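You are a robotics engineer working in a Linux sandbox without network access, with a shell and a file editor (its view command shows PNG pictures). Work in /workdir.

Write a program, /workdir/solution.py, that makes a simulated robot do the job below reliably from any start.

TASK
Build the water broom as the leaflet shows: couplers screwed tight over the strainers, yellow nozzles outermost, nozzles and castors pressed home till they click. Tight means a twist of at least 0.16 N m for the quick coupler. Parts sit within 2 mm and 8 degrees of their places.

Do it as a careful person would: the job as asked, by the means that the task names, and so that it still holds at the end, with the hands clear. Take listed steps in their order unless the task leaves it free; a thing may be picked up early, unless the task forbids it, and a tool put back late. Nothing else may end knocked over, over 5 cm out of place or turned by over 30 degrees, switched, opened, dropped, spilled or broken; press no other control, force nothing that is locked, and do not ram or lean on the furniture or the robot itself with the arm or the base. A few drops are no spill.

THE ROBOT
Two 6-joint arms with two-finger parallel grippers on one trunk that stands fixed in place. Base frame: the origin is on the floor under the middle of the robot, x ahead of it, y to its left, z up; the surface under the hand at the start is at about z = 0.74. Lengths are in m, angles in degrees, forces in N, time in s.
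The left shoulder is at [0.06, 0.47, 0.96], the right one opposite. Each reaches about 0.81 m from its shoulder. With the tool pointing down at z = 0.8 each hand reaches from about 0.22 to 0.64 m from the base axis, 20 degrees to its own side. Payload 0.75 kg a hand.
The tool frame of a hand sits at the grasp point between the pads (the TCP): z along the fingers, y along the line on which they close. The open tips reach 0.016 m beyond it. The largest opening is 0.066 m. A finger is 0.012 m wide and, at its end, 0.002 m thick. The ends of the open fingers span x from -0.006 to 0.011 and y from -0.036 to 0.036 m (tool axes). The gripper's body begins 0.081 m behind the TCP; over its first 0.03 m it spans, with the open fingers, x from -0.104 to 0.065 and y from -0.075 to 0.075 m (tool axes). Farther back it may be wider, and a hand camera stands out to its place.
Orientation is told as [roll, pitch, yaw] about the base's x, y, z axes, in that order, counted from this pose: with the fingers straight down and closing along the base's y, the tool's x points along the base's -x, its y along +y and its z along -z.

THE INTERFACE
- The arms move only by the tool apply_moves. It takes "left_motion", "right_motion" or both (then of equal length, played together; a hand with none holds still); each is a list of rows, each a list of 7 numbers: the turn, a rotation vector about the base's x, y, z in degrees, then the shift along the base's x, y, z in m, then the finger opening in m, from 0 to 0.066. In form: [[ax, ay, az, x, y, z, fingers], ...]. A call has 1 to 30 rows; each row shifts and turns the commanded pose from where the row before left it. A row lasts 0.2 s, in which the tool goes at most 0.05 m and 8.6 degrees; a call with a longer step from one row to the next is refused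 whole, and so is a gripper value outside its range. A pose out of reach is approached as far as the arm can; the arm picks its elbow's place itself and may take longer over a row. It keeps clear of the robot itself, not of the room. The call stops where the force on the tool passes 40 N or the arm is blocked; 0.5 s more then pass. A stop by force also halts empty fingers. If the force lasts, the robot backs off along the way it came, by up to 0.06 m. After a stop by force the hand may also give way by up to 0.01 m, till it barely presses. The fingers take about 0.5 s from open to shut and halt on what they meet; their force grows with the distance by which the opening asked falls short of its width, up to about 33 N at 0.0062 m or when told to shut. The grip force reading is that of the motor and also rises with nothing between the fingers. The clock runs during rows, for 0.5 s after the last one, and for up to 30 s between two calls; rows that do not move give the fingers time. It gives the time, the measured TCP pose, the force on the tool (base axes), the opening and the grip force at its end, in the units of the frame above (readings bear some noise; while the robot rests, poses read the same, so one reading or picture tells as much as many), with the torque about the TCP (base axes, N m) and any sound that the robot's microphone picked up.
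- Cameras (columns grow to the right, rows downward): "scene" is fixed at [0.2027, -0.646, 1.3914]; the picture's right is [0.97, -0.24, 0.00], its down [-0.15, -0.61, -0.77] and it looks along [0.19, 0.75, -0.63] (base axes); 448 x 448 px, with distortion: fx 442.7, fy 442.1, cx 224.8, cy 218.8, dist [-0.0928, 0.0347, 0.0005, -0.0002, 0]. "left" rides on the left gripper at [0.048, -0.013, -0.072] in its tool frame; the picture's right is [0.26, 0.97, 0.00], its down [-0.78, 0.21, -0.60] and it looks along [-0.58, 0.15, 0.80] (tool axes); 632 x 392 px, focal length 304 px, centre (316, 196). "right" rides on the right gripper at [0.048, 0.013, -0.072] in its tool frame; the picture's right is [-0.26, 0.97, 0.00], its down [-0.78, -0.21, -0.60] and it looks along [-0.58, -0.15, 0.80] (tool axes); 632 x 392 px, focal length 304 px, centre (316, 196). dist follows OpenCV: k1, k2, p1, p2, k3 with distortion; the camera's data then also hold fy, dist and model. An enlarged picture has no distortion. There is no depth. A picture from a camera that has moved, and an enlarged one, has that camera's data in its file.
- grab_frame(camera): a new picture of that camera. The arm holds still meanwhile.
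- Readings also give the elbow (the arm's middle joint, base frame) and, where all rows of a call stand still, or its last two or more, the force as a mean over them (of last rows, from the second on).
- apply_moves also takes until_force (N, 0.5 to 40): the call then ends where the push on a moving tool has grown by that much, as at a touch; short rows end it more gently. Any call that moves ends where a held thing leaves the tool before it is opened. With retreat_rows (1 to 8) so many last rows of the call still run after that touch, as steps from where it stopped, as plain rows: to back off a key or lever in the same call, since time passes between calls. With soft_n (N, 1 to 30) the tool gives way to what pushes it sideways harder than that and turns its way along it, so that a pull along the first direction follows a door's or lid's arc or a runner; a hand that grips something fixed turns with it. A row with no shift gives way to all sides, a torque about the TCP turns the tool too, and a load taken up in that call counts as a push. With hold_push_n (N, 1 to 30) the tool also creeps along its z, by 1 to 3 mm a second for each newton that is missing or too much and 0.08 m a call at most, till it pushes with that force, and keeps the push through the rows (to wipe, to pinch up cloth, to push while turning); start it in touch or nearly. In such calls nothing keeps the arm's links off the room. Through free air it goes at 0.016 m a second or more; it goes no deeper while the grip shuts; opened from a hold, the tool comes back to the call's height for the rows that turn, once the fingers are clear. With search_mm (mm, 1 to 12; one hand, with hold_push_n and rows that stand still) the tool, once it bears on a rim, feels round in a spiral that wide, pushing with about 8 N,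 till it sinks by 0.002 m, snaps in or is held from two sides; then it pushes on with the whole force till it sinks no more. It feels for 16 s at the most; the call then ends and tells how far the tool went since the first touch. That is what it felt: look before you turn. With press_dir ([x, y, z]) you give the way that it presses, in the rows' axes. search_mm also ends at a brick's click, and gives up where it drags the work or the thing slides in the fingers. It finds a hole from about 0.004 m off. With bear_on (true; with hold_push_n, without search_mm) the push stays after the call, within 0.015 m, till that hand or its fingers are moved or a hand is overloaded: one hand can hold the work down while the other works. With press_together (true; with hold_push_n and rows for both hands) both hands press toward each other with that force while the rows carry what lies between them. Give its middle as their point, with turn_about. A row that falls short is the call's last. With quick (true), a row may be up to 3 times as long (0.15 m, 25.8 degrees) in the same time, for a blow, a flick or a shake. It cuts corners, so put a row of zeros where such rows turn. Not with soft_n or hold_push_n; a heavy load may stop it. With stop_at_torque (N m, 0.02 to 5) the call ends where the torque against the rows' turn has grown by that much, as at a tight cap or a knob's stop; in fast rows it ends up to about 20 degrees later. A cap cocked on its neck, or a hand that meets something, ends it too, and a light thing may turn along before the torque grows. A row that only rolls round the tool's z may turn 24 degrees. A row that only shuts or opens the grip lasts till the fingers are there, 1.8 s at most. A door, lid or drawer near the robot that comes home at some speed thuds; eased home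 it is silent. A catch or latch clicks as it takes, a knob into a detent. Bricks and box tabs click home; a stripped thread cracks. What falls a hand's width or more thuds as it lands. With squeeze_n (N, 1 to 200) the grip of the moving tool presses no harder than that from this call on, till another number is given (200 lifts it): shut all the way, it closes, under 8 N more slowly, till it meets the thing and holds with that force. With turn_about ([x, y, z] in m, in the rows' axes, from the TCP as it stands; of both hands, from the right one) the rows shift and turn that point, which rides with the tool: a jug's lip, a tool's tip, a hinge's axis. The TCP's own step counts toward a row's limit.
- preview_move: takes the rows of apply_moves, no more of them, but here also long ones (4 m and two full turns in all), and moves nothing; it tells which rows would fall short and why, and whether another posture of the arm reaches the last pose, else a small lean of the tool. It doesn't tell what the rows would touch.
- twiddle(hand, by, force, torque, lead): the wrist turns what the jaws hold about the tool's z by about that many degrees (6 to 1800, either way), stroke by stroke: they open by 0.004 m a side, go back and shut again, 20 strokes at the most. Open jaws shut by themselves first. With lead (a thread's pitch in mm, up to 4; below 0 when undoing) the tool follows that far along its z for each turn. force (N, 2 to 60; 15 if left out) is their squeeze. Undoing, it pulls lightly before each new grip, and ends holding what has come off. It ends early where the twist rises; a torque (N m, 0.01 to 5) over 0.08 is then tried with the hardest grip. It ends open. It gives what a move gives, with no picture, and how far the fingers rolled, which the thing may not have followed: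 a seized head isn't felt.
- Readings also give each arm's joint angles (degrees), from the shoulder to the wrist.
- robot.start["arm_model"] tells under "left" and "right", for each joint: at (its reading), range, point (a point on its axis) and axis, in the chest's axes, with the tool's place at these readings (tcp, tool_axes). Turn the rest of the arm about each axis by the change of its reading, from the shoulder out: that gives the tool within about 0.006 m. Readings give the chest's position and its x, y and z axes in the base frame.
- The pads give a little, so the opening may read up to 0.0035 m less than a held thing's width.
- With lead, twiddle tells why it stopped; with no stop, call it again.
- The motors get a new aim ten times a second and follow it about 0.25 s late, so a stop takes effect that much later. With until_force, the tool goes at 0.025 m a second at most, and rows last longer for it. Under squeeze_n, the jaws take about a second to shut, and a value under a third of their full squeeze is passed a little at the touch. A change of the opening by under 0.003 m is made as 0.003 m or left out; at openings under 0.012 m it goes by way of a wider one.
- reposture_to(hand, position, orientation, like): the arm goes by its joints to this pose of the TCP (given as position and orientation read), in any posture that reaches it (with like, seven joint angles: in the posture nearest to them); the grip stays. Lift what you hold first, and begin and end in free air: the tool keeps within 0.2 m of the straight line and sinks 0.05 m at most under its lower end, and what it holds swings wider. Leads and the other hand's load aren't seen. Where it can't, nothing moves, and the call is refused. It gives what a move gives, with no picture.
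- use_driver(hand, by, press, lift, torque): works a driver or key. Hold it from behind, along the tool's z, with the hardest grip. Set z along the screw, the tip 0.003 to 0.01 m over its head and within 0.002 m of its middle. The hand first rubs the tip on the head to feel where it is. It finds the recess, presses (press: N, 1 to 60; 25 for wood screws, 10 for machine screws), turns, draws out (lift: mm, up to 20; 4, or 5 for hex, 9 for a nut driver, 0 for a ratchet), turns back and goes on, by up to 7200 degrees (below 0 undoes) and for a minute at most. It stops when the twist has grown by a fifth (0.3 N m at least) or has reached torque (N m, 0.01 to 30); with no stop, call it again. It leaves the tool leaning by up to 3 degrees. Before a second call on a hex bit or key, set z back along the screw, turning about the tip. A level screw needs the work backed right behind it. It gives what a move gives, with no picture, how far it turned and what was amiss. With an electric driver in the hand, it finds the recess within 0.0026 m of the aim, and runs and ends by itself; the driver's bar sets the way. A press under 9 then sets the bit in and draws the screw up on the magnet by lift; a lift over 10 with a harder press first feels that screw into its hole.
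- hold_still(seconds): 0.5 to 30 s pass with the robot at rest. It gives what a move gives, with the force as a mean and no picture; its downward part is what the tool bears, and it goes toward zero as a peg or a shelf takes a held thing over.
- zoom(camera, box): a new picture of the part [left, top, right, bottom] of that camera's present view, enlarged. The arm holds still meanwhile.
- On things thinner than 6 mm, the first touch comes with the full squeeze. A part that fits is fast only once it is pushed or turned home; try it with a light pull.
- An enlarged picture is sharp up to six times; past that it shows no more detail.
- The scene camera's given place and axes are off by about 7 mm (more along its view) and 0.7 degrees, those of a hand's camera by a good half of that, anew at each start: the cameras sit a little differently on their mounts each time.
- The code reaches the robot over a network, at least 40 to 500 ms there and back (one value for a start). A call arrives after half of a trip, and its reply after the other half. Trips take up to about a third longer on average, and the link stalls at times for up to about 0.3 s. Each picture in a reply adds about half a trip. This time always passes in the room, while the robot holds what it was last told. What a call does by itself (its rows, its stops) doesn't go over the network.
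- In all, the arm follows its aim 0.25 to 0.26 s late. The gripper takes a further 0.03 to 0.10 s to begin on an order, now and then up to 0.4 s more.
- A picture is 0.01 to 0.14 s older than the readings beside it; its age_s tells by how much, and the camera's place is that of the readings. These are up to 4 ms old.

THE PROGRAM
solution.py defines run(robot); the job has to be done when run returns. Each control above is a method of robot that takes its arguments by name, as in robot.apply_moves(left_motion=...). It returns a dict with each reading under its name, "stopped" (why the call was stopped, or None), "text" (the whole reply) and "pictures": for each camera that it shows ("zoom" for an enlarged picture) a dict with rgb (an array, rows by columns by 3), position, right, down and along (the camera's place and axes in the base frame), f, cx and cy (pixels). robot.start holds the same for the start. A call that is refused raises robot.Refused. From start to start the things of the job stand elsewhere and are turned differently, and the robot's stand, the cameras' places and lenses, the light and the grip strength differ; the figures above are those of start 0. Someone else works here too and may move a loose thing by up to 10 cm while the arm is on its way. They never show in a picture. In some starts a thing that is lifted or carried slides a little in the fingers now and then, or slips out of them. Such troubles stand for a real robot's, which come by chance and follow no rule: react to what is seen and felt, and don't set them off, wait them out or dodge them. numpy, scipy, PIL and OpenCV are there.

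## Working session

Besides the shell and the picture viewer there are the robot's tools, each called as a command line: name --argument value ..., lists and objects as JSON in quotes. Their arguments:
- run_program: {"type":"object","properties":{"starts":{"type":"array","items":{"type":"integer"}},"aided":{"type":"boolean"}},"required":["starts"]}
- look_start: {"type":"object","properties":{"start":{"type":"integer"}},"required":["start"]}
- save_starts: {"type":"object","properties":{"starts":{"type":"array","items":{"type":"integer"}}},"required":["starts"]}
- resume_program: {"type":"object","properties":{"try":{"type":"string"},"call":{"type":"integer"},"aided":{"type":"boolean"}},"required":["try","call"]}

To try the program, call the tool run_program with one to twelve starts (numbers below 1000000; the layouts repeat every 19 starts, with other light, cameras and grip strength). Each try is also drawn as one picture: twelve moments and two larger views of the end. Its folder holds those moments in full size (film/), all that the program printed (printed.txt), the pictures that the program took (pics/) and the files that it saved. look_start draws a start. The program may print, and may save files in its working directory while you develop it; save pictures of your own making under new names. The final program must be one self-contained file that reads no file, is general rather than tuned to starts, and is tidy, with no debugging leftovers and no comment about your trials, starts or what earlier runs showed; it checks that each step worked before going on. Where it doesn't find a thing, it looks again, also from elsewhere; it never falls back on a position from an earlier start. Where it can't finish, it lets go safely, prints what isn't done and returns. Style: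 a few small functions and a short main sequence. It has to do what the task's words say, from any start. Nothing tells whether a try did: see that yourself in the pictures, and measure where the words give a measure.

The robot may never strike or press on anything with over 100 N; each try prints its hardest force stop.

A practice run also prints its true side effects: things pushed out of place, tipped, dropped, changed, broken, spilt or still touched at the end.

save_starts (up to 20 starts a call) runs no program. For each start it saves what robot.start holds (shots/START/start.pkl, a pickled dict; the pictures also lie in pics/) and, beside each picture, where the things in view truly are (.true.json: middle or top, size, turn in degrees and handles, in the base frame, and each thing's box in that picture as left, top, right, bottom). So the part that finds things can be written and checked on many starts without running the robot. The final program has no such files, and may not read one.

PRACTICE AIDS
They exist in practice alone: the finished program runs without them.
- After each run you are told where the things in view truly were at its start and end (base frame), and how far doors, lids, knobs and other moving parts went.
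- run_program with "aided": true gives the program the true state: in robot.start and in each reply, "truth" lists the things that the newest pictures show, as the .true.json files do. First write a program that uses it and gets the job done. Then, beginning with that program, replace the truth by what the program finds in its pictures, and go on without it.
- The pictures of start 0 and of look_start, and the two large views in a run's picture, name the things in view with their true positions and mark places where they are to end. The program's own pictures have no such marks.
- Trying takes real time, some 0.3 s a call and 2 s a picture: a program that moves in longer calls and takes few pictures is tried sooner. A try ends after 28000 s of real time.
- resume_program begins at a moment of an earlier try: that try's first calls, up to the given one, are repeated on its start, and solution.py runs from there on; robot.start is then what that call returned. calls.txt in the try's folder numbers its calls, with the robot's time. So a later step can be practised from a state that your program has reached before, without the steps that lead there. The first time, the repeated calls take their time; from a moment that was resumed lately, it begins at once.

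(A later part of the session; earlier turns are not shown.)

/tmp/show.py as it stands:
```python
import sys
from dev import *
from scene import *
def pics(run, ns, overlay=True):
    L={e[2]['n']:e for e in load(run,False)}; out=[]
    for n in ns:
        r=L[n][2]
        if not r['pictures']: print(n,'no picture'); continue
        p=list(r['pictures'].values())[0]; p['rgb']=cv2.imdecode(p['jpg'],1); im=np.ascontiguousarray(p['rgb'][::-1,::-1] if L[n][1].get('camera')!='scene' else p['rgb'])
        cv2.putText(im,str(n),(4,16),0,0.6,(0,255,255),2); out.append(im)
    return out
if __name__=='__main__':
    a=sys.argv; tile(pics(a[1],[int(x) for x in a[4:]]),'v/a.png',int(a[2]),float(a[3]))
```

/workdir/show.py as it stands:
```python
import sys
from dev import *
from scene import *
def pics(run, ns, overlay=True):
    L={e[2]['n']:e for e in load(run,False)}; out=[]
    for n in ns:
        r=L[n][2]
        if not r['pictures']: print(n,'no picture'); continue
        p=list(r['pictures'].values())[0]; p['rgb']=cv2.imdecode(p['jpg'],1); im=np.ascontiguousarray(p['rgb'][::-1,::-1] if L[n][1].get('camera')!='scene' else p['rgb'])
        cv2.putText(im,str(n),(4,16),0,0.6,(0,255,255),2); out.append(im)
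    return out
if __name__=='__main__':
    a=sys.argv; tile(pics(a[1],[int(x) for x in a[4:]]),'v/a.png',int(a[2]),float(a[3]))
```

```bash
cd /workdir && cat runs/021_start4/say.txt | cut -c1-260 | head -60; echo; cat runs/022_start4/say.txt | cut -c1-260 | head -70
```

```text
[39] move strainer [-248.3  -53.9   12.1] left tilt 57.0 direct True merit 1.9979016994597893
[43]   relocate True 0.85 446 1 [ 0.2  0.3 -0.  -1.2 -0.4  0.9] score 1.07 215 [-1.7  0.9 -0.  -1.7  0.8 -0.7]
[44]   approach miss [-0.6 -0.1  0.3  3.  -0.4  1.8]
[45]   settled miss [-0.1  0.1 -0.3  0.9  0.4  0.2]
[46]   width 12.200000000000001 want 13.4
[49]   inhand 0.73 157 [ 0.4  0.5 -0.6  0.2 -0.5 -0.7] bench True 0.78 409 1 [-0.2  0.1 -0.1 -0.4  0.2  0.2]
[52]   inhand 0.88 146 [-0.1  0.5  0.1  0.2  0.2  0.9] bench True 0.71 341 1 [ 0.1 -0.2  0.2  0.6 -0.7 -1.5]
[52]   refine 0.68 503 [ 0.1 -0.1  0.2  0.2 -0.  -0.1] part at [ 2.9 25.9 51.7] axis [-0.7 -1.8]
[54]   aligned [-0.3 -1.  -1.6 -0.5  0.6  0.4]
[56]   inhand 0.79 148 [ 0.   0.4 -0.   0.5 -0.2 -0.9] bench True 0.73 350 1 [-0.  -0.  -0.2 -0.3 -0.3  0.1]
[56]   refine 0.7 496 [-0.  -0.  -0.1  0.1  0.1 -0.1] part at [-1.1 27.6 47.9] axis [ 1.3 -0.4]
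[57]   aligned [-0.3 -1.4 -0.2  0.6 -0.3  0.6]
[59]   inhand 0.78 148 [ 0.  -0.3 -0.  -0.2  0.1  0.4] bench True 0.73 342 1 [ 0.   0.   0.1 -0.1 -0.2  0.3]
[59]   refine 0.69 489 [-0.1  0.1 -0.2  0.1  0.3 -0.2] part at [-0.8 28.8 47.2] axis [ 1.3 -0.2]
[59] checkpoint h
[61]   inhand 0.77 148 [-0.  -0.   0.1 -0.1  0.1  0.2] bench True 0.72 343 1 [ 0.1 -0.   0.2 -0.1 -0.1 -0.1]
[61]   refine 0.7 483 [-0.  -0.1 -0.   0.1  0.1 -0. ] part at [-0.5 29.1 47. ] axis [ 1.2 -0.4]
[62]   aligned [ 0.3  0.5  0.1 -0.3  0.6 -0.6]
[64]   inhand 0.82 149 [-0.   0.1  0.   0.1  0.  -0.1] bench True 0.72 307 1 [-0.   0.1 -0.  -0.   0.   0. ]
[64]   refine 0.68 469 [ 0.1 -0.1  0.3  0.4 -0.  -0.2] part at [ 3.3 27.7 48.7] axis [-0.3  0. ]
[65]   aligned [-0.1 -0.1  0.1  0.2 -0.2  1. ]
[67]   inhand 0.81 149 [-0.1  0.   0.1  0.   0.  -0. ] bench True 0.71 323 1 [-0.1  0.1 -0.3 -0.5  0.2  0.3]
[67]   refine 0.7 465 [ 0.  -0.2  0.   0.1 -0.1 -0.1] part at [ 1.9 28.3 47.1] axis [ 0.1 -0.3]
[69] hover est [ 1.9 28.3 47.2] [ 0.1 -0.3] F [-0.8  1.5  0.3] w 11.9 [([0.551, 0.023, 0.798], 110.0, 0, [0.788, 0.808])]
[70]    STOPPED stopped in row 10 (left hand): it sank and bears again, or is held from two sides; the commanded pose is now the measured one
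[70]    TEXT the left tool went since the first touch: [-0.0016, 0.0001, -0.0107]
[70]    TEXT stopped in row 10 (left hand): it sank and bears again, or is held from two sides; the commanded pose is now the measured one
[72] searched est [ 0.8 27.9 33.8] [-0.8  0.1] F [-0.7  2.4  2.6] w 11.9 [([0.55, 0.023, 0.785], 110.0, 1, [0.775, 0.795])]
[74]   inhand 0.76 109 [-0.   0.1  0.  -0.2  0.1  0.3] bench True 0.77 331 1 [-0.  -0.1  0.1 -0.4 -0.2 -0.1]
[74]   refine 0.73 434 [-0.  -0.3 -0.   0.   0.  -0. ] part at [ 1.  27.7 33.8] axis [-1.1  0.1]
[77]   inhand 0.85 149 [ 0.  -0.3 -0.  -0.  -0.   0. ] bench True 0.73 332 1 [ 0.1  0.5 -0.1  0.5 -0.4  0.1]
[77]   refine 0.68 499 [-0.  -0.1 -0.   0.  -0.1  0. ] part at [ 0.8 28.  48.8] axis [-0.9 -0.4]
[78]   aligned [ 0.  -0.9 -0.5  0.3 -0.4  0.2]
[80]   inhand 0.79 148 [-0.  -0.2  0.1 -0.2  0.1  0.5] bench True 0.72 346 1 [ 0.   0.1  0.1  0.1 -0.1 -0.1]
[80]   refine 0.69 492 [ 0.  -0.1  0.   0.  -0.   0. ] part at [-2.3 28.7 47.8] axis [ 0.7 -0.1]
[82] hover est [-2.3 28.6 47.9] [ 0.7 -0.1] F [-0.1  0.4  0.1] w 11.9 [([0.546, 0.024, 0.799], 110.0, 1, [0.789, 0.809])]
[83]    STOPPED stopped in row 10 (left hand): it sank and bears again, or is held from two sides; the commanded pose is now the measured one
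[83]    TEXT the left tool went since the first touch: [-0.0001, 0.0015, -0.0106]
[83]    TEXT stopped in row 10 (left hand): it sank and bears again, or is held from two sides; the commanded pose is now the measured one
[85] searched est [-0.2 27.8 34.2] [-1.3  1.5] F [-0.7  0.5  1.5] w 11.9 [([0.549, 0.024, 0.786], 109.0, 5, [0.775, 0.796])]
[87]   inhand 0.82 108 [ 0.2 -3.4 -0.2 -0.2 -0.2 -0.1] bench True 0.76 333 1 [-0.1 -0.2 -0.3  0.1  0.4 -0. ]
[87]   refine 0.75 418 [ 0.  -0.1  0.1  0.3 -0.  -0. ] part at [ 0.3 27.9 34.4] axis [-4.8  2.7]
[90]   inhand 0.8 148 [-0.  -0.4  0.  -0.1  0.   0.2] bench True 0.77 305 1 [ 0.   0.5  0.1  0.  -0.2 -0.1]
[90]   refine 0.73 467 [ 0.  -0.2  0.1  0.  -0.1 -0.1] part at [ 0.1 28.7 49.3] axis [-4.8  2.2]
[93]   aligned [-0.   1.  -2.6 -0.2 -0.3  0.9]
[95]   inhand 0.74 150 [ 0.   0.7 -0.   0.3 -0.1 -0.5] bench True 0.73 329 1 [-0.1  0.1 -0.2 -0.2  0.2  0.3]
[95]   refine 0.71 464 [-0.  -0.1 -0.   0.   0.  -0. ] part at [ 0.3 31.4 47.7] axis [-0.3 -0.2]
[97]   aligned [0.1 0.5 0.4 0.  0.3 0.1]
[99]   inhand 0.72 149 [-0.1 -0.8  0.1 -0.4  0.1  0.5] bench True 0.72 325 1 [-0.   0.1  0.  -0.3 -0.2 -0. ]
[99]   refine 0.72 473 [-0.  -0.1 -0.   0.1  0.  -0.1] part at [ 1.1 29.9 48.3] axis [-1.3  0. ]
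[101]   aligned [ 0.2  1.1 -0.2  0.1  0.3  0.5]
[103]   inhand 0.73 151 [-0.   0.7  0.   0.4 -0.1 -0.6] bench True 0.72 328 1 [0.  0.1 0.1 0.4 0.1 0.2]
[103]   refine 0.71 465 [-0.  -0.1 -0.   0.1  0.  -0.1] part at [ 0.1 30.3 47.9] axis [-0.4 -0.1]
[105] hover est [ 0.1 30.3 48. ] [-0.4 -0.1] F [ 1.6  1.  -0.2] w 11.9 [([0.55, 0.026, 0.799], 112.0, 1, [0.789, 0.809])]
[106]    STOPPED stopped in row 10 (left hand): it sank and bears again, or is held from two sides; the commanded pose is now the measured one
[106]    TEXT the left tool went since the first touch: [-0.001, 0.0005, -0.0097]
[106]    TEXT stopped in row 10 (left hand): it sank and bears again, or is held from two sides; the commanded pose is now the measured one
[108] searched est [-0.1 28.4 34.3] [-1.6  0.9] F [-1.2  1.1  1.2] w 11.9 [([0.549, 0.024, 0.785], 112.0, 2, [0.775, 0.796])]
[110]   inhand 0.84 107 [ 0.1 -0.1 -0.2  0.  -0.  -0. ] bench True 0.76 325 1 [-0.  -0.2 -0.  -0.4 -0.1 -0.2]
[110]   refine 0.74 409 [ 0.  -0.   0.1 -0.  -0.2  0.1] part at [-0.6 28.2 34.2] axis [-1.8  1.1]
```

```bash
cd /workdir && cat runs/016_start1/say.txt | cut -c1-200 | head -100; ls runs/016_start1
```

```text
[1] go [-40.5  40.6  67.6  19.3  41.6 -29.4] [ 0.51 -0.16  1.43 -0.65 -0.47  0.54] [-1.6  6.3 -7.7] 5.8
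[2] wait [-40.6  40.6  67.6  19.5  41.3 -29.4] [ 0.45 -0.24  1.57 -0.43 -0.91  0.45] [-1.3  5.3 -6.8] 9.5
[3] j4 0.1 [-40.6  40.6  67.6  19.5  41.3 -29.4] [ 0.44 -0.22  1.55 -0.42 -1.01  0.44] [-1.1  5.  -6.7] 10.3
[4] j4 0.1 [-40.6  40.6  67.6  19.5  41.3 -29.4] [ 0.43 -0.21  1.52 -0.42 -1.09  0.44] [-1.   4.6 -6.6] 11.1
[5] j4 0.1 [-40.6  40.6  67.6  19.5  41.3 -29.4] [ 0.42 -0.2   1.5  -0.42 -1.18  0.43] [-0.8  4.3 -6.4] 12.0
[6] j4 0.1 [-40.6  40.7  67.5  19.5  41.5 -29.4] [ 0.41 -0.14  1.41 -0.31 -0.97  0.35] [-0.8  4.6 -6.7] 12.9
[7] j4 0.1 [-40.6  40.7  67.5  19.5  41.9 -29.4] [ 0.41 -0.1   1.34 -0.41 -0.74  0.46] [-1.2  4.9 -7.1] 13.7
[8] j4 0.1 [-40.6  40.7  67.5  19.5  41.8 -29.4] [ 0.41 -0.08  1.28 -0.43 -0.8   0.48] [-0.9  4.6 -6.8] 14.6
[9] j4 0.1 [-40.6  40.7  67.5  19.5  41.8 -29.4] [ 0.4  -0.09  1.32 -0.41 -0.92  0.45] [-0.8  4.3 -6.8] 15.4
[10] j4 0.1 [-40.6  40.7  67.5  19.5  41.8 -29.4] [ 0.4  -0.07  1.3  -0.4  -1.02  0.44] [-0.7  4.  -6.7] 16.2
[11] j4 0.1 [-40.6  40.7  67.5  19.6  41.8 -29.4] [ 0.42 -0.09  1.33 -0.48 -1.17  0.6 ] [-0.5  3.7 -6.6] 17.1
[12] j4 0.1 [-40.6  40.7  67.6  19.6  42.2 -29.5] [ 0.36 -0.1   1.49 -0.22 -0.87  0.26] [-1.5  4.8 -7.8] 17.9
[13] j4 0.1 [-40.6  40.7  67.6  19.6  42.3 -29.5] [ 0.37 -0.08  1.43 -0.32 -0.84  0.36] [-1.5  4.7 -7.6] 18.8
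[14] j4 0.1 [-40.6  40.7  67.6  19.6  42.3 -29.5] [ 0.36 -0.07  1.4  -0.32 -0.92  0.36] [-1.3  4.3 -7.5] 19.6
[15] j4 0.1 [-40.6  40.7  67.6  19.6  42.1 -29.5] [ 0.38 -0.12  1.55 -0.35 -1.38  0.44] [-0.9  3.7 -7.2] 20.5
[16] j4 0.1 [-40.6  40.7  67.7  19.6  42.1 -29.5] [ 0.38 -0.09  1.47 -0.44 -1.34  0.53] [-0.9  3.4 -7.2] 21.3
[17] j4 -0.02 [-40.6  40.7  67.7  19.6  42.1 -29.5] [ 0.39 -0.09  1.5  -0.44 -1.35  0.53] [-0.9  3.5 -7.3] 22.1
[18] j4 -0.02 [-40.6  40.7  67.7  19.6  42.1 -29.5] [ 0.34 -0.07  1.5  -0.27 -1.29  0.36] [-1.   3.6 -7.5] 23.0
[19] j4 -0.02 [-40.6  40.7  67.7  19.7  42.1 -29.5] [ 0.34 -0.08  1.53 -0.25 -1.29  0.34] [-1.2  3.7 -7.7] 23.8
[20] j4 -0.02 [-40.6  40.7  67.7  19.7  42.1 -29.5] [ 0.34 -0.07  1.54 -0.25 -1.29  0.33] [-1.2  3.7 -7.8] 24.7
[21] j4 -0.02 [-40.6  40.7  67.8  19.7  42.1 -29.5] [ 0.35 -0.1   1.64 -0.23 -1.33  0.31] [-1.3  4.  -8. ] 25.5
[22] j4 -0.02 [-40.7  40.7  67.8  19.7  42.1 -29.5] [ 0.36 -0.08  1.58 -0.32 -1.19  0.4 ] [-1.5  4.1 -8.1] 26.3
[23] j4 -0.02 [-40.7  40.7  67.8  19.7  42.1 -29.5] [ 0.35 -0.07  1.55 -0.32 -1.16  0.4 ] [-1.5  4.1 -8.2] 27.1
[24] j4 -0.02 [-40.7  40.7  67.7  19.7  42.1 -29.5] [ 0.35 -0.07  1.55 -0.32 -1.14  0.4 ] [-1.5  4.1 -8.2] 28.0
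[25] j1 0.15 [-40.7  40.7  67.9  19.8  42.  -29.7] [ 0.36 -0.26  1.75 -0.19 -1.38  0.27] [-1.4  4.2 -7. ] 28.8
[26] j1 0.15 [-40.7  40.7  67.8  19.8  42.6 -29.7] [ 0.32 -0.35  1.69 -0.17 -0.66  0.18] [-2.5  5.6 -6.6] 29.6
[27] j1 0.15 [-40.7  40.7  67.8  19.9  42.4 -29.8] [ 0.33 -0.5   1.68 -0.09 -0.86  0.19] [-1.8  5.1 -4.6] 30.5
[28] j1 0.15 [-40.7  40.9  67.8  20.   42.3 -29.8] [ 0.32 -0.51  1.62 -0.05 -0.93  0.14] [-1.5  4.6 -3.9] 31.3
[29] j1 0.15 [-40.7  41.1  67.8  20.   42.5 -29.9] [ 0.29 -0.46  1.63  0.08 -0.76 -0.01] [-1.9  5.1 -4.7] 32.1
[30] j1 0.15 [-40.7  41.3  67.8  20.   42.5 -29.8] [ 0.32 -0.36  1.62 -0.06 -0.85  0.17] [-1.8  5.  -5.6] 33.0
[31] j1 0.15 [-40.7  41.4  67.8  20.   42.2 -29.8] [ 0.31 -0.43  1.63  0.   -1.15  0.08] [-1.3  4.2 -4.4] 33.8
[32] j1 0.15 [-40.7  41.5  67.8  19.9  42.2 -29.8] [ 0.28 -0.57  1.7   0.05 -1.23  0.  ] [-1.3  3.9 -3.2] 34.6
[33] j1 0.15 [-40.7  41.5  67.8  19.9  42.2 -29.8] [ 0.29 -0.6   1.63 -0.01 -1.19  0.05] [-1.1  3.8 -2.5] 35.5
[34] j1 0.15 [-40.7  41.6  67.8  19.9  41.9 -29.8] [ 0.3  -0.66  1.67 -0.09 -1.49  0.16] [-0.8  3.1 -1.8] 36.3
[35] j2 0.1 [-40.7  41.8  67.8  20.2  42.4 -29.9] [ 0.27 -0.47  1.51  0.24 -0.81 -0.01] [-1.2  4.8 -3.5] 37.2
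[36] j2 0.1 [-40.7  41.9  67.8  20.2  42.1 -29.9] [ 0.27 -0.38  1.4   0.17 -1.16  0.01] [-0.5  3.5 -3.3] 38.1
[37] j2 0.1 [-40.7  41.9  67.8  20.2  42.  -29.9] [ 0.25 -0.37  1.32  0.2  -1.3   0.04] [-0.   2.8 -2.7] 38.9
[38] j2 0.1 [-40.7  41.9  67.9  20.2  42.  -29.9] [ 0.25 -0.37  1.29  0.22 -1.36  0.01] [ 0.2  2.5 -2.3] 39.8
[39] j2 0.1 [-40.7  42.1  67.9  19.8  42.7 -29.9] [ 0.28 -0.13  1.18 -0.26 -0.63  0.16] [-1.5  3.9 -5.6] 40.7
[40] j2 0.1 [-40.7  42.1  67.9  19.8  42.7 -29.7] [ 0.26 -0.1   1.05 -0.18 -0.6   0.17] [-1.2  3.5 -5.1] 41.5
[41] j2 0.1 [-40.7  42.1  67.9  19.8  42.5 -29.7] [ 0.27 -0.2   1.11 -0.21 -0.91  0.25] [-0.7  2.8 -3.9] 42.4
[42] j2 0.1 [-40.8  42.1  68.   19.8  42.3 -29.7] [ 0.24 -0.17  0.96 -0.12 -0.98  0.16] [-0.2  2.1 -3.1] 43.2
[43] j2 0.1 [-40.8  42.1  68.3  20.   42.1 -29.7] [ 0.21 -0.19  1.24  0.09 -1.18  0.08] [-0.6  2.5 -4.3] 44.1
[44] j2 0.1 [-40.8  42.1  68.3  20.   42.  -29.7] [ 0.21 -0.23  1.27  0.14 -1.39  0.1 ] [-0.3  2.1 -3.7] 44.9
[45] j0 0.1 [-40.8  42.1  68.4  20.1  42.  -29.7] [ 0.12 -0.22  1.29  0.21 -1.41  0.13] [-0.8  1.4 -3.9] 45.7
[46] j0 0.1 [-40.8  42.1  68.4  20.1  42.  -29.7] [ 0.01 -0.22  1.33  0.23 -1.43  0.1 ] [-1.6  0.6 -4. ] 46.5
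[47] j0 0.1 [-40.8  42.1  68.4  20.1  42.  -29.7] [-0.04 -0.12  1.2   0.11 -1.33  0.24] [-1.9 -0.1 -4.5] 47.4
[48] j0 0.1 [-40.8  42.1  68.8  20.1  41.9 -29.8] [-0.15 -0.18  1.71  0.14 -1.48  0.21] [-4.2  0.1 -7. ] 48.2
[49] j0 0.1 [-40.8  42.1  68.8  20.2  42.5 -29.8] [-0.28 -0.16  1.74  0.25 -0.9   0.06] [-5.9  0.8 -8.1] 49.0
[50] j0 0.1 [-40.8  42.2  68.8  20.2  42.5 -29.8] [-0.37 -0.15  1.71  0.24 -0.89  0.08] [-6.5 -0.1 -8.1] 49.9
[51] j0 0.1 [-40.8  42.2  68.8  20.2  42.5 -29.8] [-0.46 -0.17  1.73  0.24 -0.89  0.09] [-7.1 -0.8 -8. ] 50.7
[52] j0 0.1 [-40.6  42.2  68.8  20.1  42.2 -29.8] [-0.38 -0.16  1.64  0.18 -1.17  0.11] [-5.8 -1.2 -7.2] 51.6
[53] j3 0.1 [-40.5  42.2  68.8  20.   42.2 -29.8] [-0.3  -0.11  1.55 -0.06 -1.05  0.12] [-5.7 -0.9 -7.5] 52.4
[54] j3 0.1 [-40.4  42.2  68.8  19.9  42.2 -29.8] [-0.19 -0.15  1.66 -0.27 -1.17  0.2 ] [-5.5 -0.2 -7.8] 53.2
[55] j3 0.1 [-40.4  42.2  68.8  20.1  42.2 -29.8] [-0.18 -0.16  1.7  -0.15 -1.26  0.2 ] [-5.2 -0.1 -7.8] 54.1
[56] j3 0.1 [-40.4  42.2  68.8  20.2  42.1 -29.8] [-0.21 -0.05  1.56 -0.12 -1.16  0.09] [-5.1 -0.3 -8. ] 54.9
[57] j3 0.1 [-40.4  42.2  68.8  20.2  42.  -29.8] [-0.18 -0.07  1.57 -0.3  -1.31  0.17] [-5.  -0.7 -7.9] 55.7
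[58] j3 0.1 [-40.3  42.2  68.8  20.4  42.  -29.8] [-0.07 -0.1   1.59 -0.14 -1.22  0.15] [-4.2  0.8 -7.7] 56.6
[59] j3 0.1 [-40.3  42.2  68.8  20.5  42.3 -29.8] [-0.02 -0.12  1.65 -0.13 -1.11  0.2 ] [-4.3  1.6 -8. ] 57.4
[60] j3 0.1 [-40.2  42.2  68.8  20.6  42.3 -29.8] [-0.01 -0.12  1.65 -0.24 -1.11  0.22] [-4.4  1.6 -8.1] 58.4
[61] slow all [-40.2  42.2  68.9  20.6  41.9 -29.8] [-0.09 -0.22  1.72 -0.27 -1.6   0.02] [-4.2 -0.4 -6.8] 61.0
[62] slow all [-40.2  42.2  69.2  21.1  41.8 -29.8] [-0.19 -0.28  1.84  0.14 -1.73 -0.08] [-4.4 -0.7 -6.4] 63.6
[63] slow all [-40.   42.2  69.7  20.9  41.9 -29.5] [-0.13 -0.35  2.13 -0.21 -1.6   0.2 ] [-5.8  0.5 -8. ] 66.3
[64] slow all [-39.8  42.2  69.8  21.2  41.6 -29.4] [-0.03 -0.51  2.32  0.02 -2.1   0.02] [-4.5  0.8 -6.7] 68.9
[65] slow all [-39.8  42.2  70.1  21.2  41.9 -29.5] [-0.08 -0.63  2.52 -0.03 -2.03 -0.09] [-5.6  1.  -6.8] 71.6
[66] slow all [-39.6  42.2  70.5  21.4  41.5 -29.3] [-0.05 -0.73  2.83  0.05 -2.56 -0.05] [-5.4  0.9 -6.9] 74.2
[67] slow all [-39.6  42.2  70.7  21.9  41.4 -29.7] [-0.07 -0.77  2.88  0.44 -2.59 -0.49] [-5.   1.2 -6.4] 76.9
[68] slow all [-39.5  42.2  70.7  21.8  41.9 -29.3] [-0.14 -0.87  2.8   0.24 -2.21 -0.26] [-6.   1.  -5.5] 79.5
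calls.txt
film
film.png
log.pk
pics
printed.txt
say.txt
solution.py
```

```bash
cd /workdir && cat runs/020_start4/say.txt | cut -c1-250 | head -70; sed -n '/^def run(robot)/,$p' runs/020_start4/solution.py; cat runs/023_start4/calls.txt | head -5; cat runs/023_start4/printed.txt | head
```

```text
[345] lowest 33.43070297640696
[351] back est [ 0.3 27.8 16. ] [0.3 0.2] F [ 1.5  1.  -0.2] M [ 0. -6. -2.] w 44.2 [([0.55, 0.023, 0.792], -169.0, 0, [0.774, 0.81])]
[353]    STOPPED stopped in row 12 (right hand): the torque grew by the amount asked; the commanded pose is now the measured one
[353]    TEXT stopped in row 12 (right hand): the torque grew by the amount asked; the commanded pose is now the measured one
[353] time: 469.6
left_position: [0.3001, 0.4666, 1.0671]
left_orientation: [0.1, -3.2, 2.7]
left_force: [0.6, -0.4, 0.4]
left_torque: [0.01, 0.01, -0.03]
left_width: 0.0221
left_finger_force: 0.1
left_joint angles: [1.1, -24.6, 0.0, 112.9, -0.3, 88.5, 3.8]
left_elbow: [-0.0107, 0.4711, 1.258]
right_position: [0.5492, 0.0141, 0.7935]
right_orientation: [0.9, -44.0, 35.7]
right_force: [-0.2, 0.6, 4.0]
right_torque: [-0.13, 0.06, 0.11]
right_width: 0.0238
right_finger_force: 27.9
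right_joint angles: [46.6, 56.9, 0.0, 60.2, -19.3, 20.3, 26.0]
right_elbow: [0.2549, -0.2639, 1.074]
right joints allow a turn about the tool's z of: [150.0, -200.0]
chest position: [-0.0002, -0.0001, 0.9601]
chest axes: [[1.0, 0.0, 0.0002], [0.0, 1.0, 0.0001], [-0.0002, -0.0001, 1.0]]
stopped in row 12 (right hand): the torque grew by the amount asked; the commanded pose is now the measured one
[355] turned est [ 0.7 29.  15.9] [0.1 0.9] F [-0.2  0.6  4. ] M [-13.   6.  11.] w 23.8 [([0.55, 0.023, 0.792], -169.0, 0, [0.774, 0.81])]
[361] back est [-0.1 27.8 15.7] [-0.1 -0.8] F [-4.7 -2.7  0.6] M [ 3. -1. -2.] w 43.9 [([0.55, 0.023, 0.792], -169.0, 0, [0.774, 0.81])]
[364] turned 27 ff 27.7 est [ 0.8 29.  16. ] [-0.4  0.3] F [ 6.3  3.6 -0.9] M [ 5.  7. 28.] w 27.1 [([0.55, 0.024, 0.792], -169.0, 0, [0.774, 0.81])]
[366] turned 19 ff 27.9 est [ 0.1 28.5 16.1] [-0.2  0.4] F [4.6 2.1 0.7] M [ 5. 21. 14.] w 26.7 [([0.55, 0.024, 0.792], -169.0, 1, [0.774, 0.81])]
[368] turned 11 ff 28.2 est [ 0.7 29.2 16. ] [-0.2  0.3] F [ 3.8  1.8 -0.6] M [ 3. 19.  0.] w 25.7 [([0.55, 0.024, 0.792], -169.0, 0, [0.774, 0.81])]
[370] turned 3 ff 28.0 est [ 0.3 29.3 16.1] [0.1 0.5] F [ 3.4  1.9 -0.2] M [ 20.  21. -20.] w 24.1 [([0.55, 0.024, 0.792], -169.0, 0, [0.774, 0.81])]
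[372] turned -5 ff 28.0 est [-0.8 28.  16.4] [-0.4  1.6] F [-4.3 -6.2  2.3] M [18. 14. 48.] w 23.8 [([0.55, 0.023, 0.792], -169.0, 0, [0.774, 0.81])]
[374] turned -13 ff 27.7 est [-1.7 27.3 16.5] [-0.7  2.3] F [-6.6 -9.7  4.3] M [10. 11. 54.] w 25.1 [([0.55, 0.024, 0.792], -169.0, 0, [0.774, 0.81])]
[376] turned -21 ff 27.9 est [-3.3 26.5 16.5] [-0.4  3. ] F [-14.1 -16.1   7.7] M [ 9. 11. 55.] w 26.1 [([0.55, 0.024, 0.792], -169.0, 0, [0.774, 0.81])]
[378] turned -29 ff 27.9 est [-4.9 26.9 16.6] [-0.1  3.1] F [-13.6 -13.8   7.2] M [ 7. 11. 40.] w 26.7 [([0.551, 0.024, 0.792], -169.0, 0, [0.774, 0.81])]
[380] turned -37 ff 28.7 est [-8.  28.1 15.8] [0.3 2.7] F [-15.3 -15.    7. ] M [-1.  1.  4.] w 23.8 [([0.551, 0.024, 0.792], -169.0, 0, [0.774, 0.81])]
[384] end est [-28.7  24.8  39.8] [0.1 2.8] F [-1.4 -1.3 -0.7] M [ 2. -1.  0.] w 43.9 [([0.551, 0.024, 0.792], -169.0, 0, [0.774, 0.81])]
def run(robot):
    job = begin(robot, ('019_start4', 'd')); robot = job.robot
    arm = job.arms[1]
    seat = np.array([0, PORTS[2], 35]) * MM
    T0 = about(seat, UP * 30 * DEG) @ job.over(arm, seat * [1, 1, 0] + UP * 0.0165)
    def cone(a0, a1, step=8): return [arm.joints(about(seat, UP * a * DEG) @ T0) for a in np.linspace(a0, a1, int(abs(a1 - a0) / step) + 2)[1:]]
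    say('lowest', apply(T0, hand_points(0.03))[:, 2].min() * 1e3)
    for k in range(2):
        arm.follow([0.044, 0.044], onward=True)
        arm.follow(cone(-30, 35), rest=True)
        arm.settle(about(seat, UP * 35 * DEG) @ T0, tolerance(2, 1.2), 2)
        truth(robot, arm, 'back', True)
        arm.follow([0.0], onward=True)
        if k == 0:
            arm.follow(cone(35, -30, 4), onward=True, stop_at_torque=0.25)
            say(arm.reply['text'])
            truth(robot, arm, 'turned', True)
            continue
        for a in range(35, -30, -8):
            arm.follow(cone(a, a - 8), onward=True)
            truth(robot, arm, f'turned {a - 8} ff {arm.reply["right_finger_force"]}', False)
    arm.follow([0.044, 0.044], onward=True)
    arm.follow(arm.line(arm.tool @ pose(-UP * BACK_OFF), 0.01), rest=True)
    truth(robot, arm, 'end')
1 2.7 s apply_moves
2 5.5 s apply_moves
3 5.6 s grab_frame
4 7.7 s grab_frame
5 8.2 s zoom
```

```bash
cd /workdir && tail -60 runs/022_start4/say.txt | cut -c1-250;  sed -n '/^def run(robot)/,$p' runs/022_start4/solution.py
```

```text
def run(robot):
    job = begin(robot, ('019_start4', 'd')); robot = job.robot
    arm = job.arms[1]
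    part = arm.held
    arm.follow([0.044, 0.044], onward=True)
    job.let_go(arm)
    y = PORTS[2]
    part.T, part.seat = pose(np.array([0, y, 33]) * MM), y
    job.parts = [p for p in job.parts if p.kind is not STRAINER]
    job.relocate(View(arm, job.parts), part)
    say('coupler', part.T[:3, 3] * 1e3)
    seat = np.array([0, y, 55.5]) * MM
    arm = job.fetch(GREEN, seat, 0.021)
    job.align(arm, seat + UP * 0.016, 1.2)
    checkpoint(job, 'n')
    truth(robot, arm, 'hover', y, 'green nozzle')
    for push in (4, 12, 25):
        search(robot, arm, push)
        truth(robot, arm, f'searched {push}', y, 'green nozzle')
        job.inspect(arm, seat + UP * 0.005)
    part = arm.held
    job.let_go(arm)
    job.relocate(View(arm, job.parts), part)
    say('nozzle', part.T[:3, 3] * 1e3)
    part.seat = y
    checkpoint(job, 'n2')
    y = PINS[0]
    seat = np.array([0, y, 33]) * MM
    arm = job.fetch(SPACER, seat, 0.041)
    job.align(arm, seat + UP * 0.036, 1.2)
    truth(robot, arm, 'hover', y, 'height spacer')
    search(robot, arm, 2)
    truth(robot, arm, f'searched', y, 'height spacer')
    part = arm.held
    job.let_go(arm)
    part.T, part.seat = pose(seat), y
    job.relocate(View(arm, job.parts), part)
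    say('spacer', part.T[:3, 3] * 1e3)
    checkpoint(job, 'sp')
    seat = np.array([0, y, 47]) * MM
    arm = job.fetch(CASTOR, seat, 0.027)
    job.align(arm, seat + UP * 0.022, 1.2)
    checkpoint(job, 'ca')
    truth(robot, arm, 'hover', y, 'swivel castor')
    for push in (4, 12, 25):
        search(robot, arm, push)
        truth(robot, arm, f'searched {push}', y, 'swivel castor')
        job.inspect(arm, seat + UP * 0.005)
    part = arm.held
    job.let_go(arm)
    job.relocate(View(arm, job.parts), part)
    say('castor', part.T[:3, 3] * 1e3)
    checkpoint(job, 'ca2')
```

```bash
cd /workdir && cat runs/019_start4/say.txt | cut -c1-220 | head -40; sed -n '/^def run(robot)/,$p' runs/019_start4/solution.py; python3 show.py 020_start4 3 0.6 349 350 351 363 371 384 2>&1 | tail -3; cat mont.py | head -40
```

```text
[263] back est [-0.1 28.3 34.8] [0.5 0.6] F [-3.4 -1.7  0. ] M [ 3. -6. -1.] w 44.2 [([0.55, 0.023, 0.795], 29.0, 0, [0.777, 0.813])]
[265] turned est [ 0.1 28.3 36.2] [-0.4  1.6] F [-3.9 -5.   0.3] M [42. 14.  6.] w 24.8 [([0.549, 0.023, 0.795], -37.0, 1, [0.776, 0.813])]
[270] back est [ 2.6 28.6 35. ] [-0.1  0.3] F [-0.1 -0.1  0.1] M [-1.  2.  4.] w 43.6 [([0.55, 0.023, 0.794], -37.0, 0, [0.776, 0.812])]
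[273] turned est [ 1.3 28.8 35.5] [-0.4  1.5] F [-3.3 -5.7  2.3] M [45. 17.  2.] w 25.1 [([0.55, 0.023, 0.794], -103.0, 1, [0.776, 0.812])]
[278] back est [ 0.7 29.1 35. ] [ 0.2 -1.1] F [-2.4 -2.7  0. ] M [ 0. -2.  2.] w 43.9 [([0.551, 0.023, 0.794], -103.0, 0, [0.776, 0.812])]
[280] turned est [ 0.1 28.1 35.6] [-0.2  1.7] F [-3.4 -5.4 -0.8] M [41. 14.  4.] w 25.1 [([0.55, 0.023, 0.794], -170.0, 0, [0.776, 0.812])]
[284] back est [ 0.  28.1 34.4] [ 0.3 -0.1] F [-3.5 -3.5 -0.6] M [ 0. -7. -1.] w 44.2 [([0.55, 0.023, 0.794], -170.0, 0, [0.776, 0.812])]
[287] turned est [ 1.5 28.5 36.3] [-0.7  1.1] F [-2.4 -4.9  1.8] M [50. 11.  2.] w 24.8 [([0.55, 0.023, 0.793], 120.0, 0, [0.775, 0.811])]
[291] back est [ 0.8 27.9 34.7] [0.2 0.6] F [-3.  -2.4  0.9] M [ 1.  1. -1.] w 43.6 [([0.55, 0.022, 0.793], 120.0, 0, [0.775, 0.811])]
[293] turned est [-0.5 28.2 35.8] [-0.3  1.7] F [-3.5 -5.2  0.8] M [44. 15.  6.] w 24.8 [([0.549, 0.023, 0.794], 55.0, 2, [0.775, 0.812])]
[298] back est [-0.6 28.3 36.1] [0.5 0.2] F [-4.6 -3.8  0.5] M [ 5. -1. -6.] w 43.6 [([0.55, 0.023, 0.793], 55.0, 0, [0.775, 0.811])]
[301] turned est [ 1.3 28.6 37. ] [-0.3  1.5] F [-4.3 -5.4  3.3] M [38. 15.  7.] w 25.1 [([0.55, 0.023, 0.793], -11.0, 0, [0.775, 0.811])]
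[306] back est [-2.2 29.5 36.9] [ 0.9 -0.3] F [-1.1 -0.6  0.5] M [-4.  5.  0.] w 43.9 [([0.55, 0.023, 0.793], -11.0, 0, [0.775, 0.811])]
[308] turned est [-0.  28.2 37.1] [-0.3  0.8] F [-3.  -5.3  2.4] M [38. 11.  1.] w 25.1 [([0.55, 0.022, 0.793], -79.0, 0, [0.775, 0.811])]
[313] back est [ 1.3 30.1 38.7] [ 0.2 -0.7] F [-1.3 -1.   1.7] M [ 3.  1. -1.] w 43.9 [([0.55, 0.022, 0.793], -79.0, 0, [0.775, 0.811])]
[316] turned est [ 2.6 28.8 39.3] [-0.7  1.2] F [-1.3 -4.2  1.9] M [46.  7. 13.] w 24.8 [([0.55, 0.023, 0.792], -148.0, 0, [0.774, 0.81])]
[320] back est [-0.3 28.9 36.1] [0.8 0.3] F [-3.3 -2.7  1.2] M [ 2. -4. -3.] w 43.6 [([0.55, 0.023, 0.792], -148.0, 0, [0.774, 0.81])]
[322] turned est [ 0.8 28.4 37.5] [-0.5  1.8] F [-3.1 -5.   1.5] M [34. 17. 21.] w 25.4 [([0.549, 0.023, 0.793], -169.0, 2, [0.774, 0.811])]
[327] back est [-0.3 27.6 35.6] [0.3 0. ] F [-1.5 -1.4  0.3] M [-3. -1.  9.] w 44.2 [([0.55, 0.023, 0.792], -169.0, 0, [0.774, 0.81])]
[330] turned est [ 0.3 28.9 37.2] [-0.7  1.6] F [-3.4 -4.7  2.4] M [27. 12. 28.] w 25.4 [([0.549, 0.023, 0.793], -169.0, 2, [0.774, 0.811])]
[335] back est [ 1.2 28.5 33.8] [ 0.1 -0.2] F [ 2.5  2.  -0.1] M [-1.  3.  0.] w 44.2 [([0.55, 0.023, 0.792], -169.0, 0, [0.774, 0.81])]
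[337] turned est [-0.7 28.5 35. ] [-0.4  1.7] F [-3.7 -5.5  1.8] M [23. 16. 26.] w 25.1 [([0.548, 0.023, 0.793], -169.0, 3, [0.774, 0.812])]
[342] back est [ 0.3 28.8 36.5] [ 0.6 -0.1] F [1.5 1.6 0.8] M [0. 3. 5.] w 44.2 [([0.55, 0.023, 0.792], -169.0, 0, [0.774, 0.81])]
[345] turned est [ 1.2 28.7 37.2] [-0.6  1.7] F [-2.9 -6.3  2.4] M [31. 17. 26.] w 25.4 [([0.549, 0.023, 0.792], -169.0, 1, [0.774, 0.811])]
[345] checkpoint d
[349] end est [-29.2  20.9  55.8] [-0.2  2.6] F [ 0.3 -0.7 -0.7] M [ 7. -2.  1.] w 44.2 [([0.55, 0.023, 0.792], -169.0, 0, [0.774, 0.81])]
def run(robot):
    job = begin(robot, ('018_start4', 'd')); robot = job.robot
    arm = job.arms[1]
    seat = np.array([0, PORTS[2], 35]) * MM
    T0 = about(seat, UP * 30 * DEG) @ job.over(arm, seat * [1, 1, 0] + UP * 0.036)
    def cone(a0, a1): return [arm.joints(about(seat, UP * a * DEG) @ T0) for a in np.linspace(a0, a1, int(abs(a1 - a0) / 8) + 2)[1:]]
    for k in range(12):
        arm.follow([0.044, 0.044], onward=True)
        arm.follow(cone(-30, 35), rest=True)
        arm.settle(about(seat, UP * 35 * DEG) @ T0, tolerance(2, 1.2), 2)
        truth(robot, arm, 'back', False)
        arm.follow([0.0] + cone(35, -30), onward=True)
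        truth(robot, arm, 'turned', k % 2)
    checkpoint(job, 'd')
    arm.follow([0.044, 0.044], onward=True)
    arm.follow(arm.line(arm.tool @ pose(-UP * BACK_OFF), 0.01), rest=True)
    truth(robot, arm, 'end')
349 no picture
363 no picture
371 no picture
import sys,glob,numpy as np
from PIL import Image,ImageDraw
def mont(files,out,cols=3,rot=False,scale=1):
    ims=[]
    for f in files:
        im=Image.open(f).convert('RGB')
        if rot: im=im.rotate(180)
        if scale!=1: im=im.resize((int(im.width*scale),int(im.height*scale)),Image.LANCZOS)
        ImageDraw.Draw(im).text((2,2),f.split('/')[-1],fill=(0,255,255))
        ims.append(im)
    w=max(i.width for i in ims);h=max(i.height for i in ims)
    rows=(len(ims)+cols-1)//cols
    M=Image.new('RGB',(w*cols,h*rows))
    for k,i in enumerate(ims): M.paste(i,((k%cols)*w,(k//cols)*h))
    M.save(out)
if __name__=='__main__':
    a=sys.argv
    mont(a[5:],a[1],int(a[2]),int(a[3]),float(a[4]))
def tile(ims,out='v/a.png',cols=3,scale=1):
    w=max(i.shape[1] for i in ims);h=max(i.shape[0] for i in ims)
    M=np.zeros((h*((len(ims)+cols-1)//cols),w*cols,3),np.uint8)
    for k,i in enumerate(ims): M[(k//cols)*h:(k//cols)*h+i.shape[0],(k%cols)*w:(k%cols)*w+i.shape[1]]=i
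    M=Image.fromarray(M)
    if scale!=1: M=M.resize((int(M.width*scale),int(M.height*scale)),Image.LANCZOS)
    M.save(out)
def shots(run):
    import pickle
    L=pickle.load(open(f'runs/{run}/log.pkl','rb')); last=L[0][2]; out=[]
    for e in L[1:]:
        n,k,r=e[:3]
        if 'left_position' in r: last=r
        for c,p in r['pictures'].items(): out.append(dict(p,cam=k.get('camera'),zoom=c=='zoom',read=last))
    return L[0][2],out
def load(run,pics=True):
    import pickle,cv2
    f=open(f'runs/{run}/log.pk','rb'); L=[]
    while True:
        try: e=pickle.load(f)
        except Exception: return L
        if pics:
```

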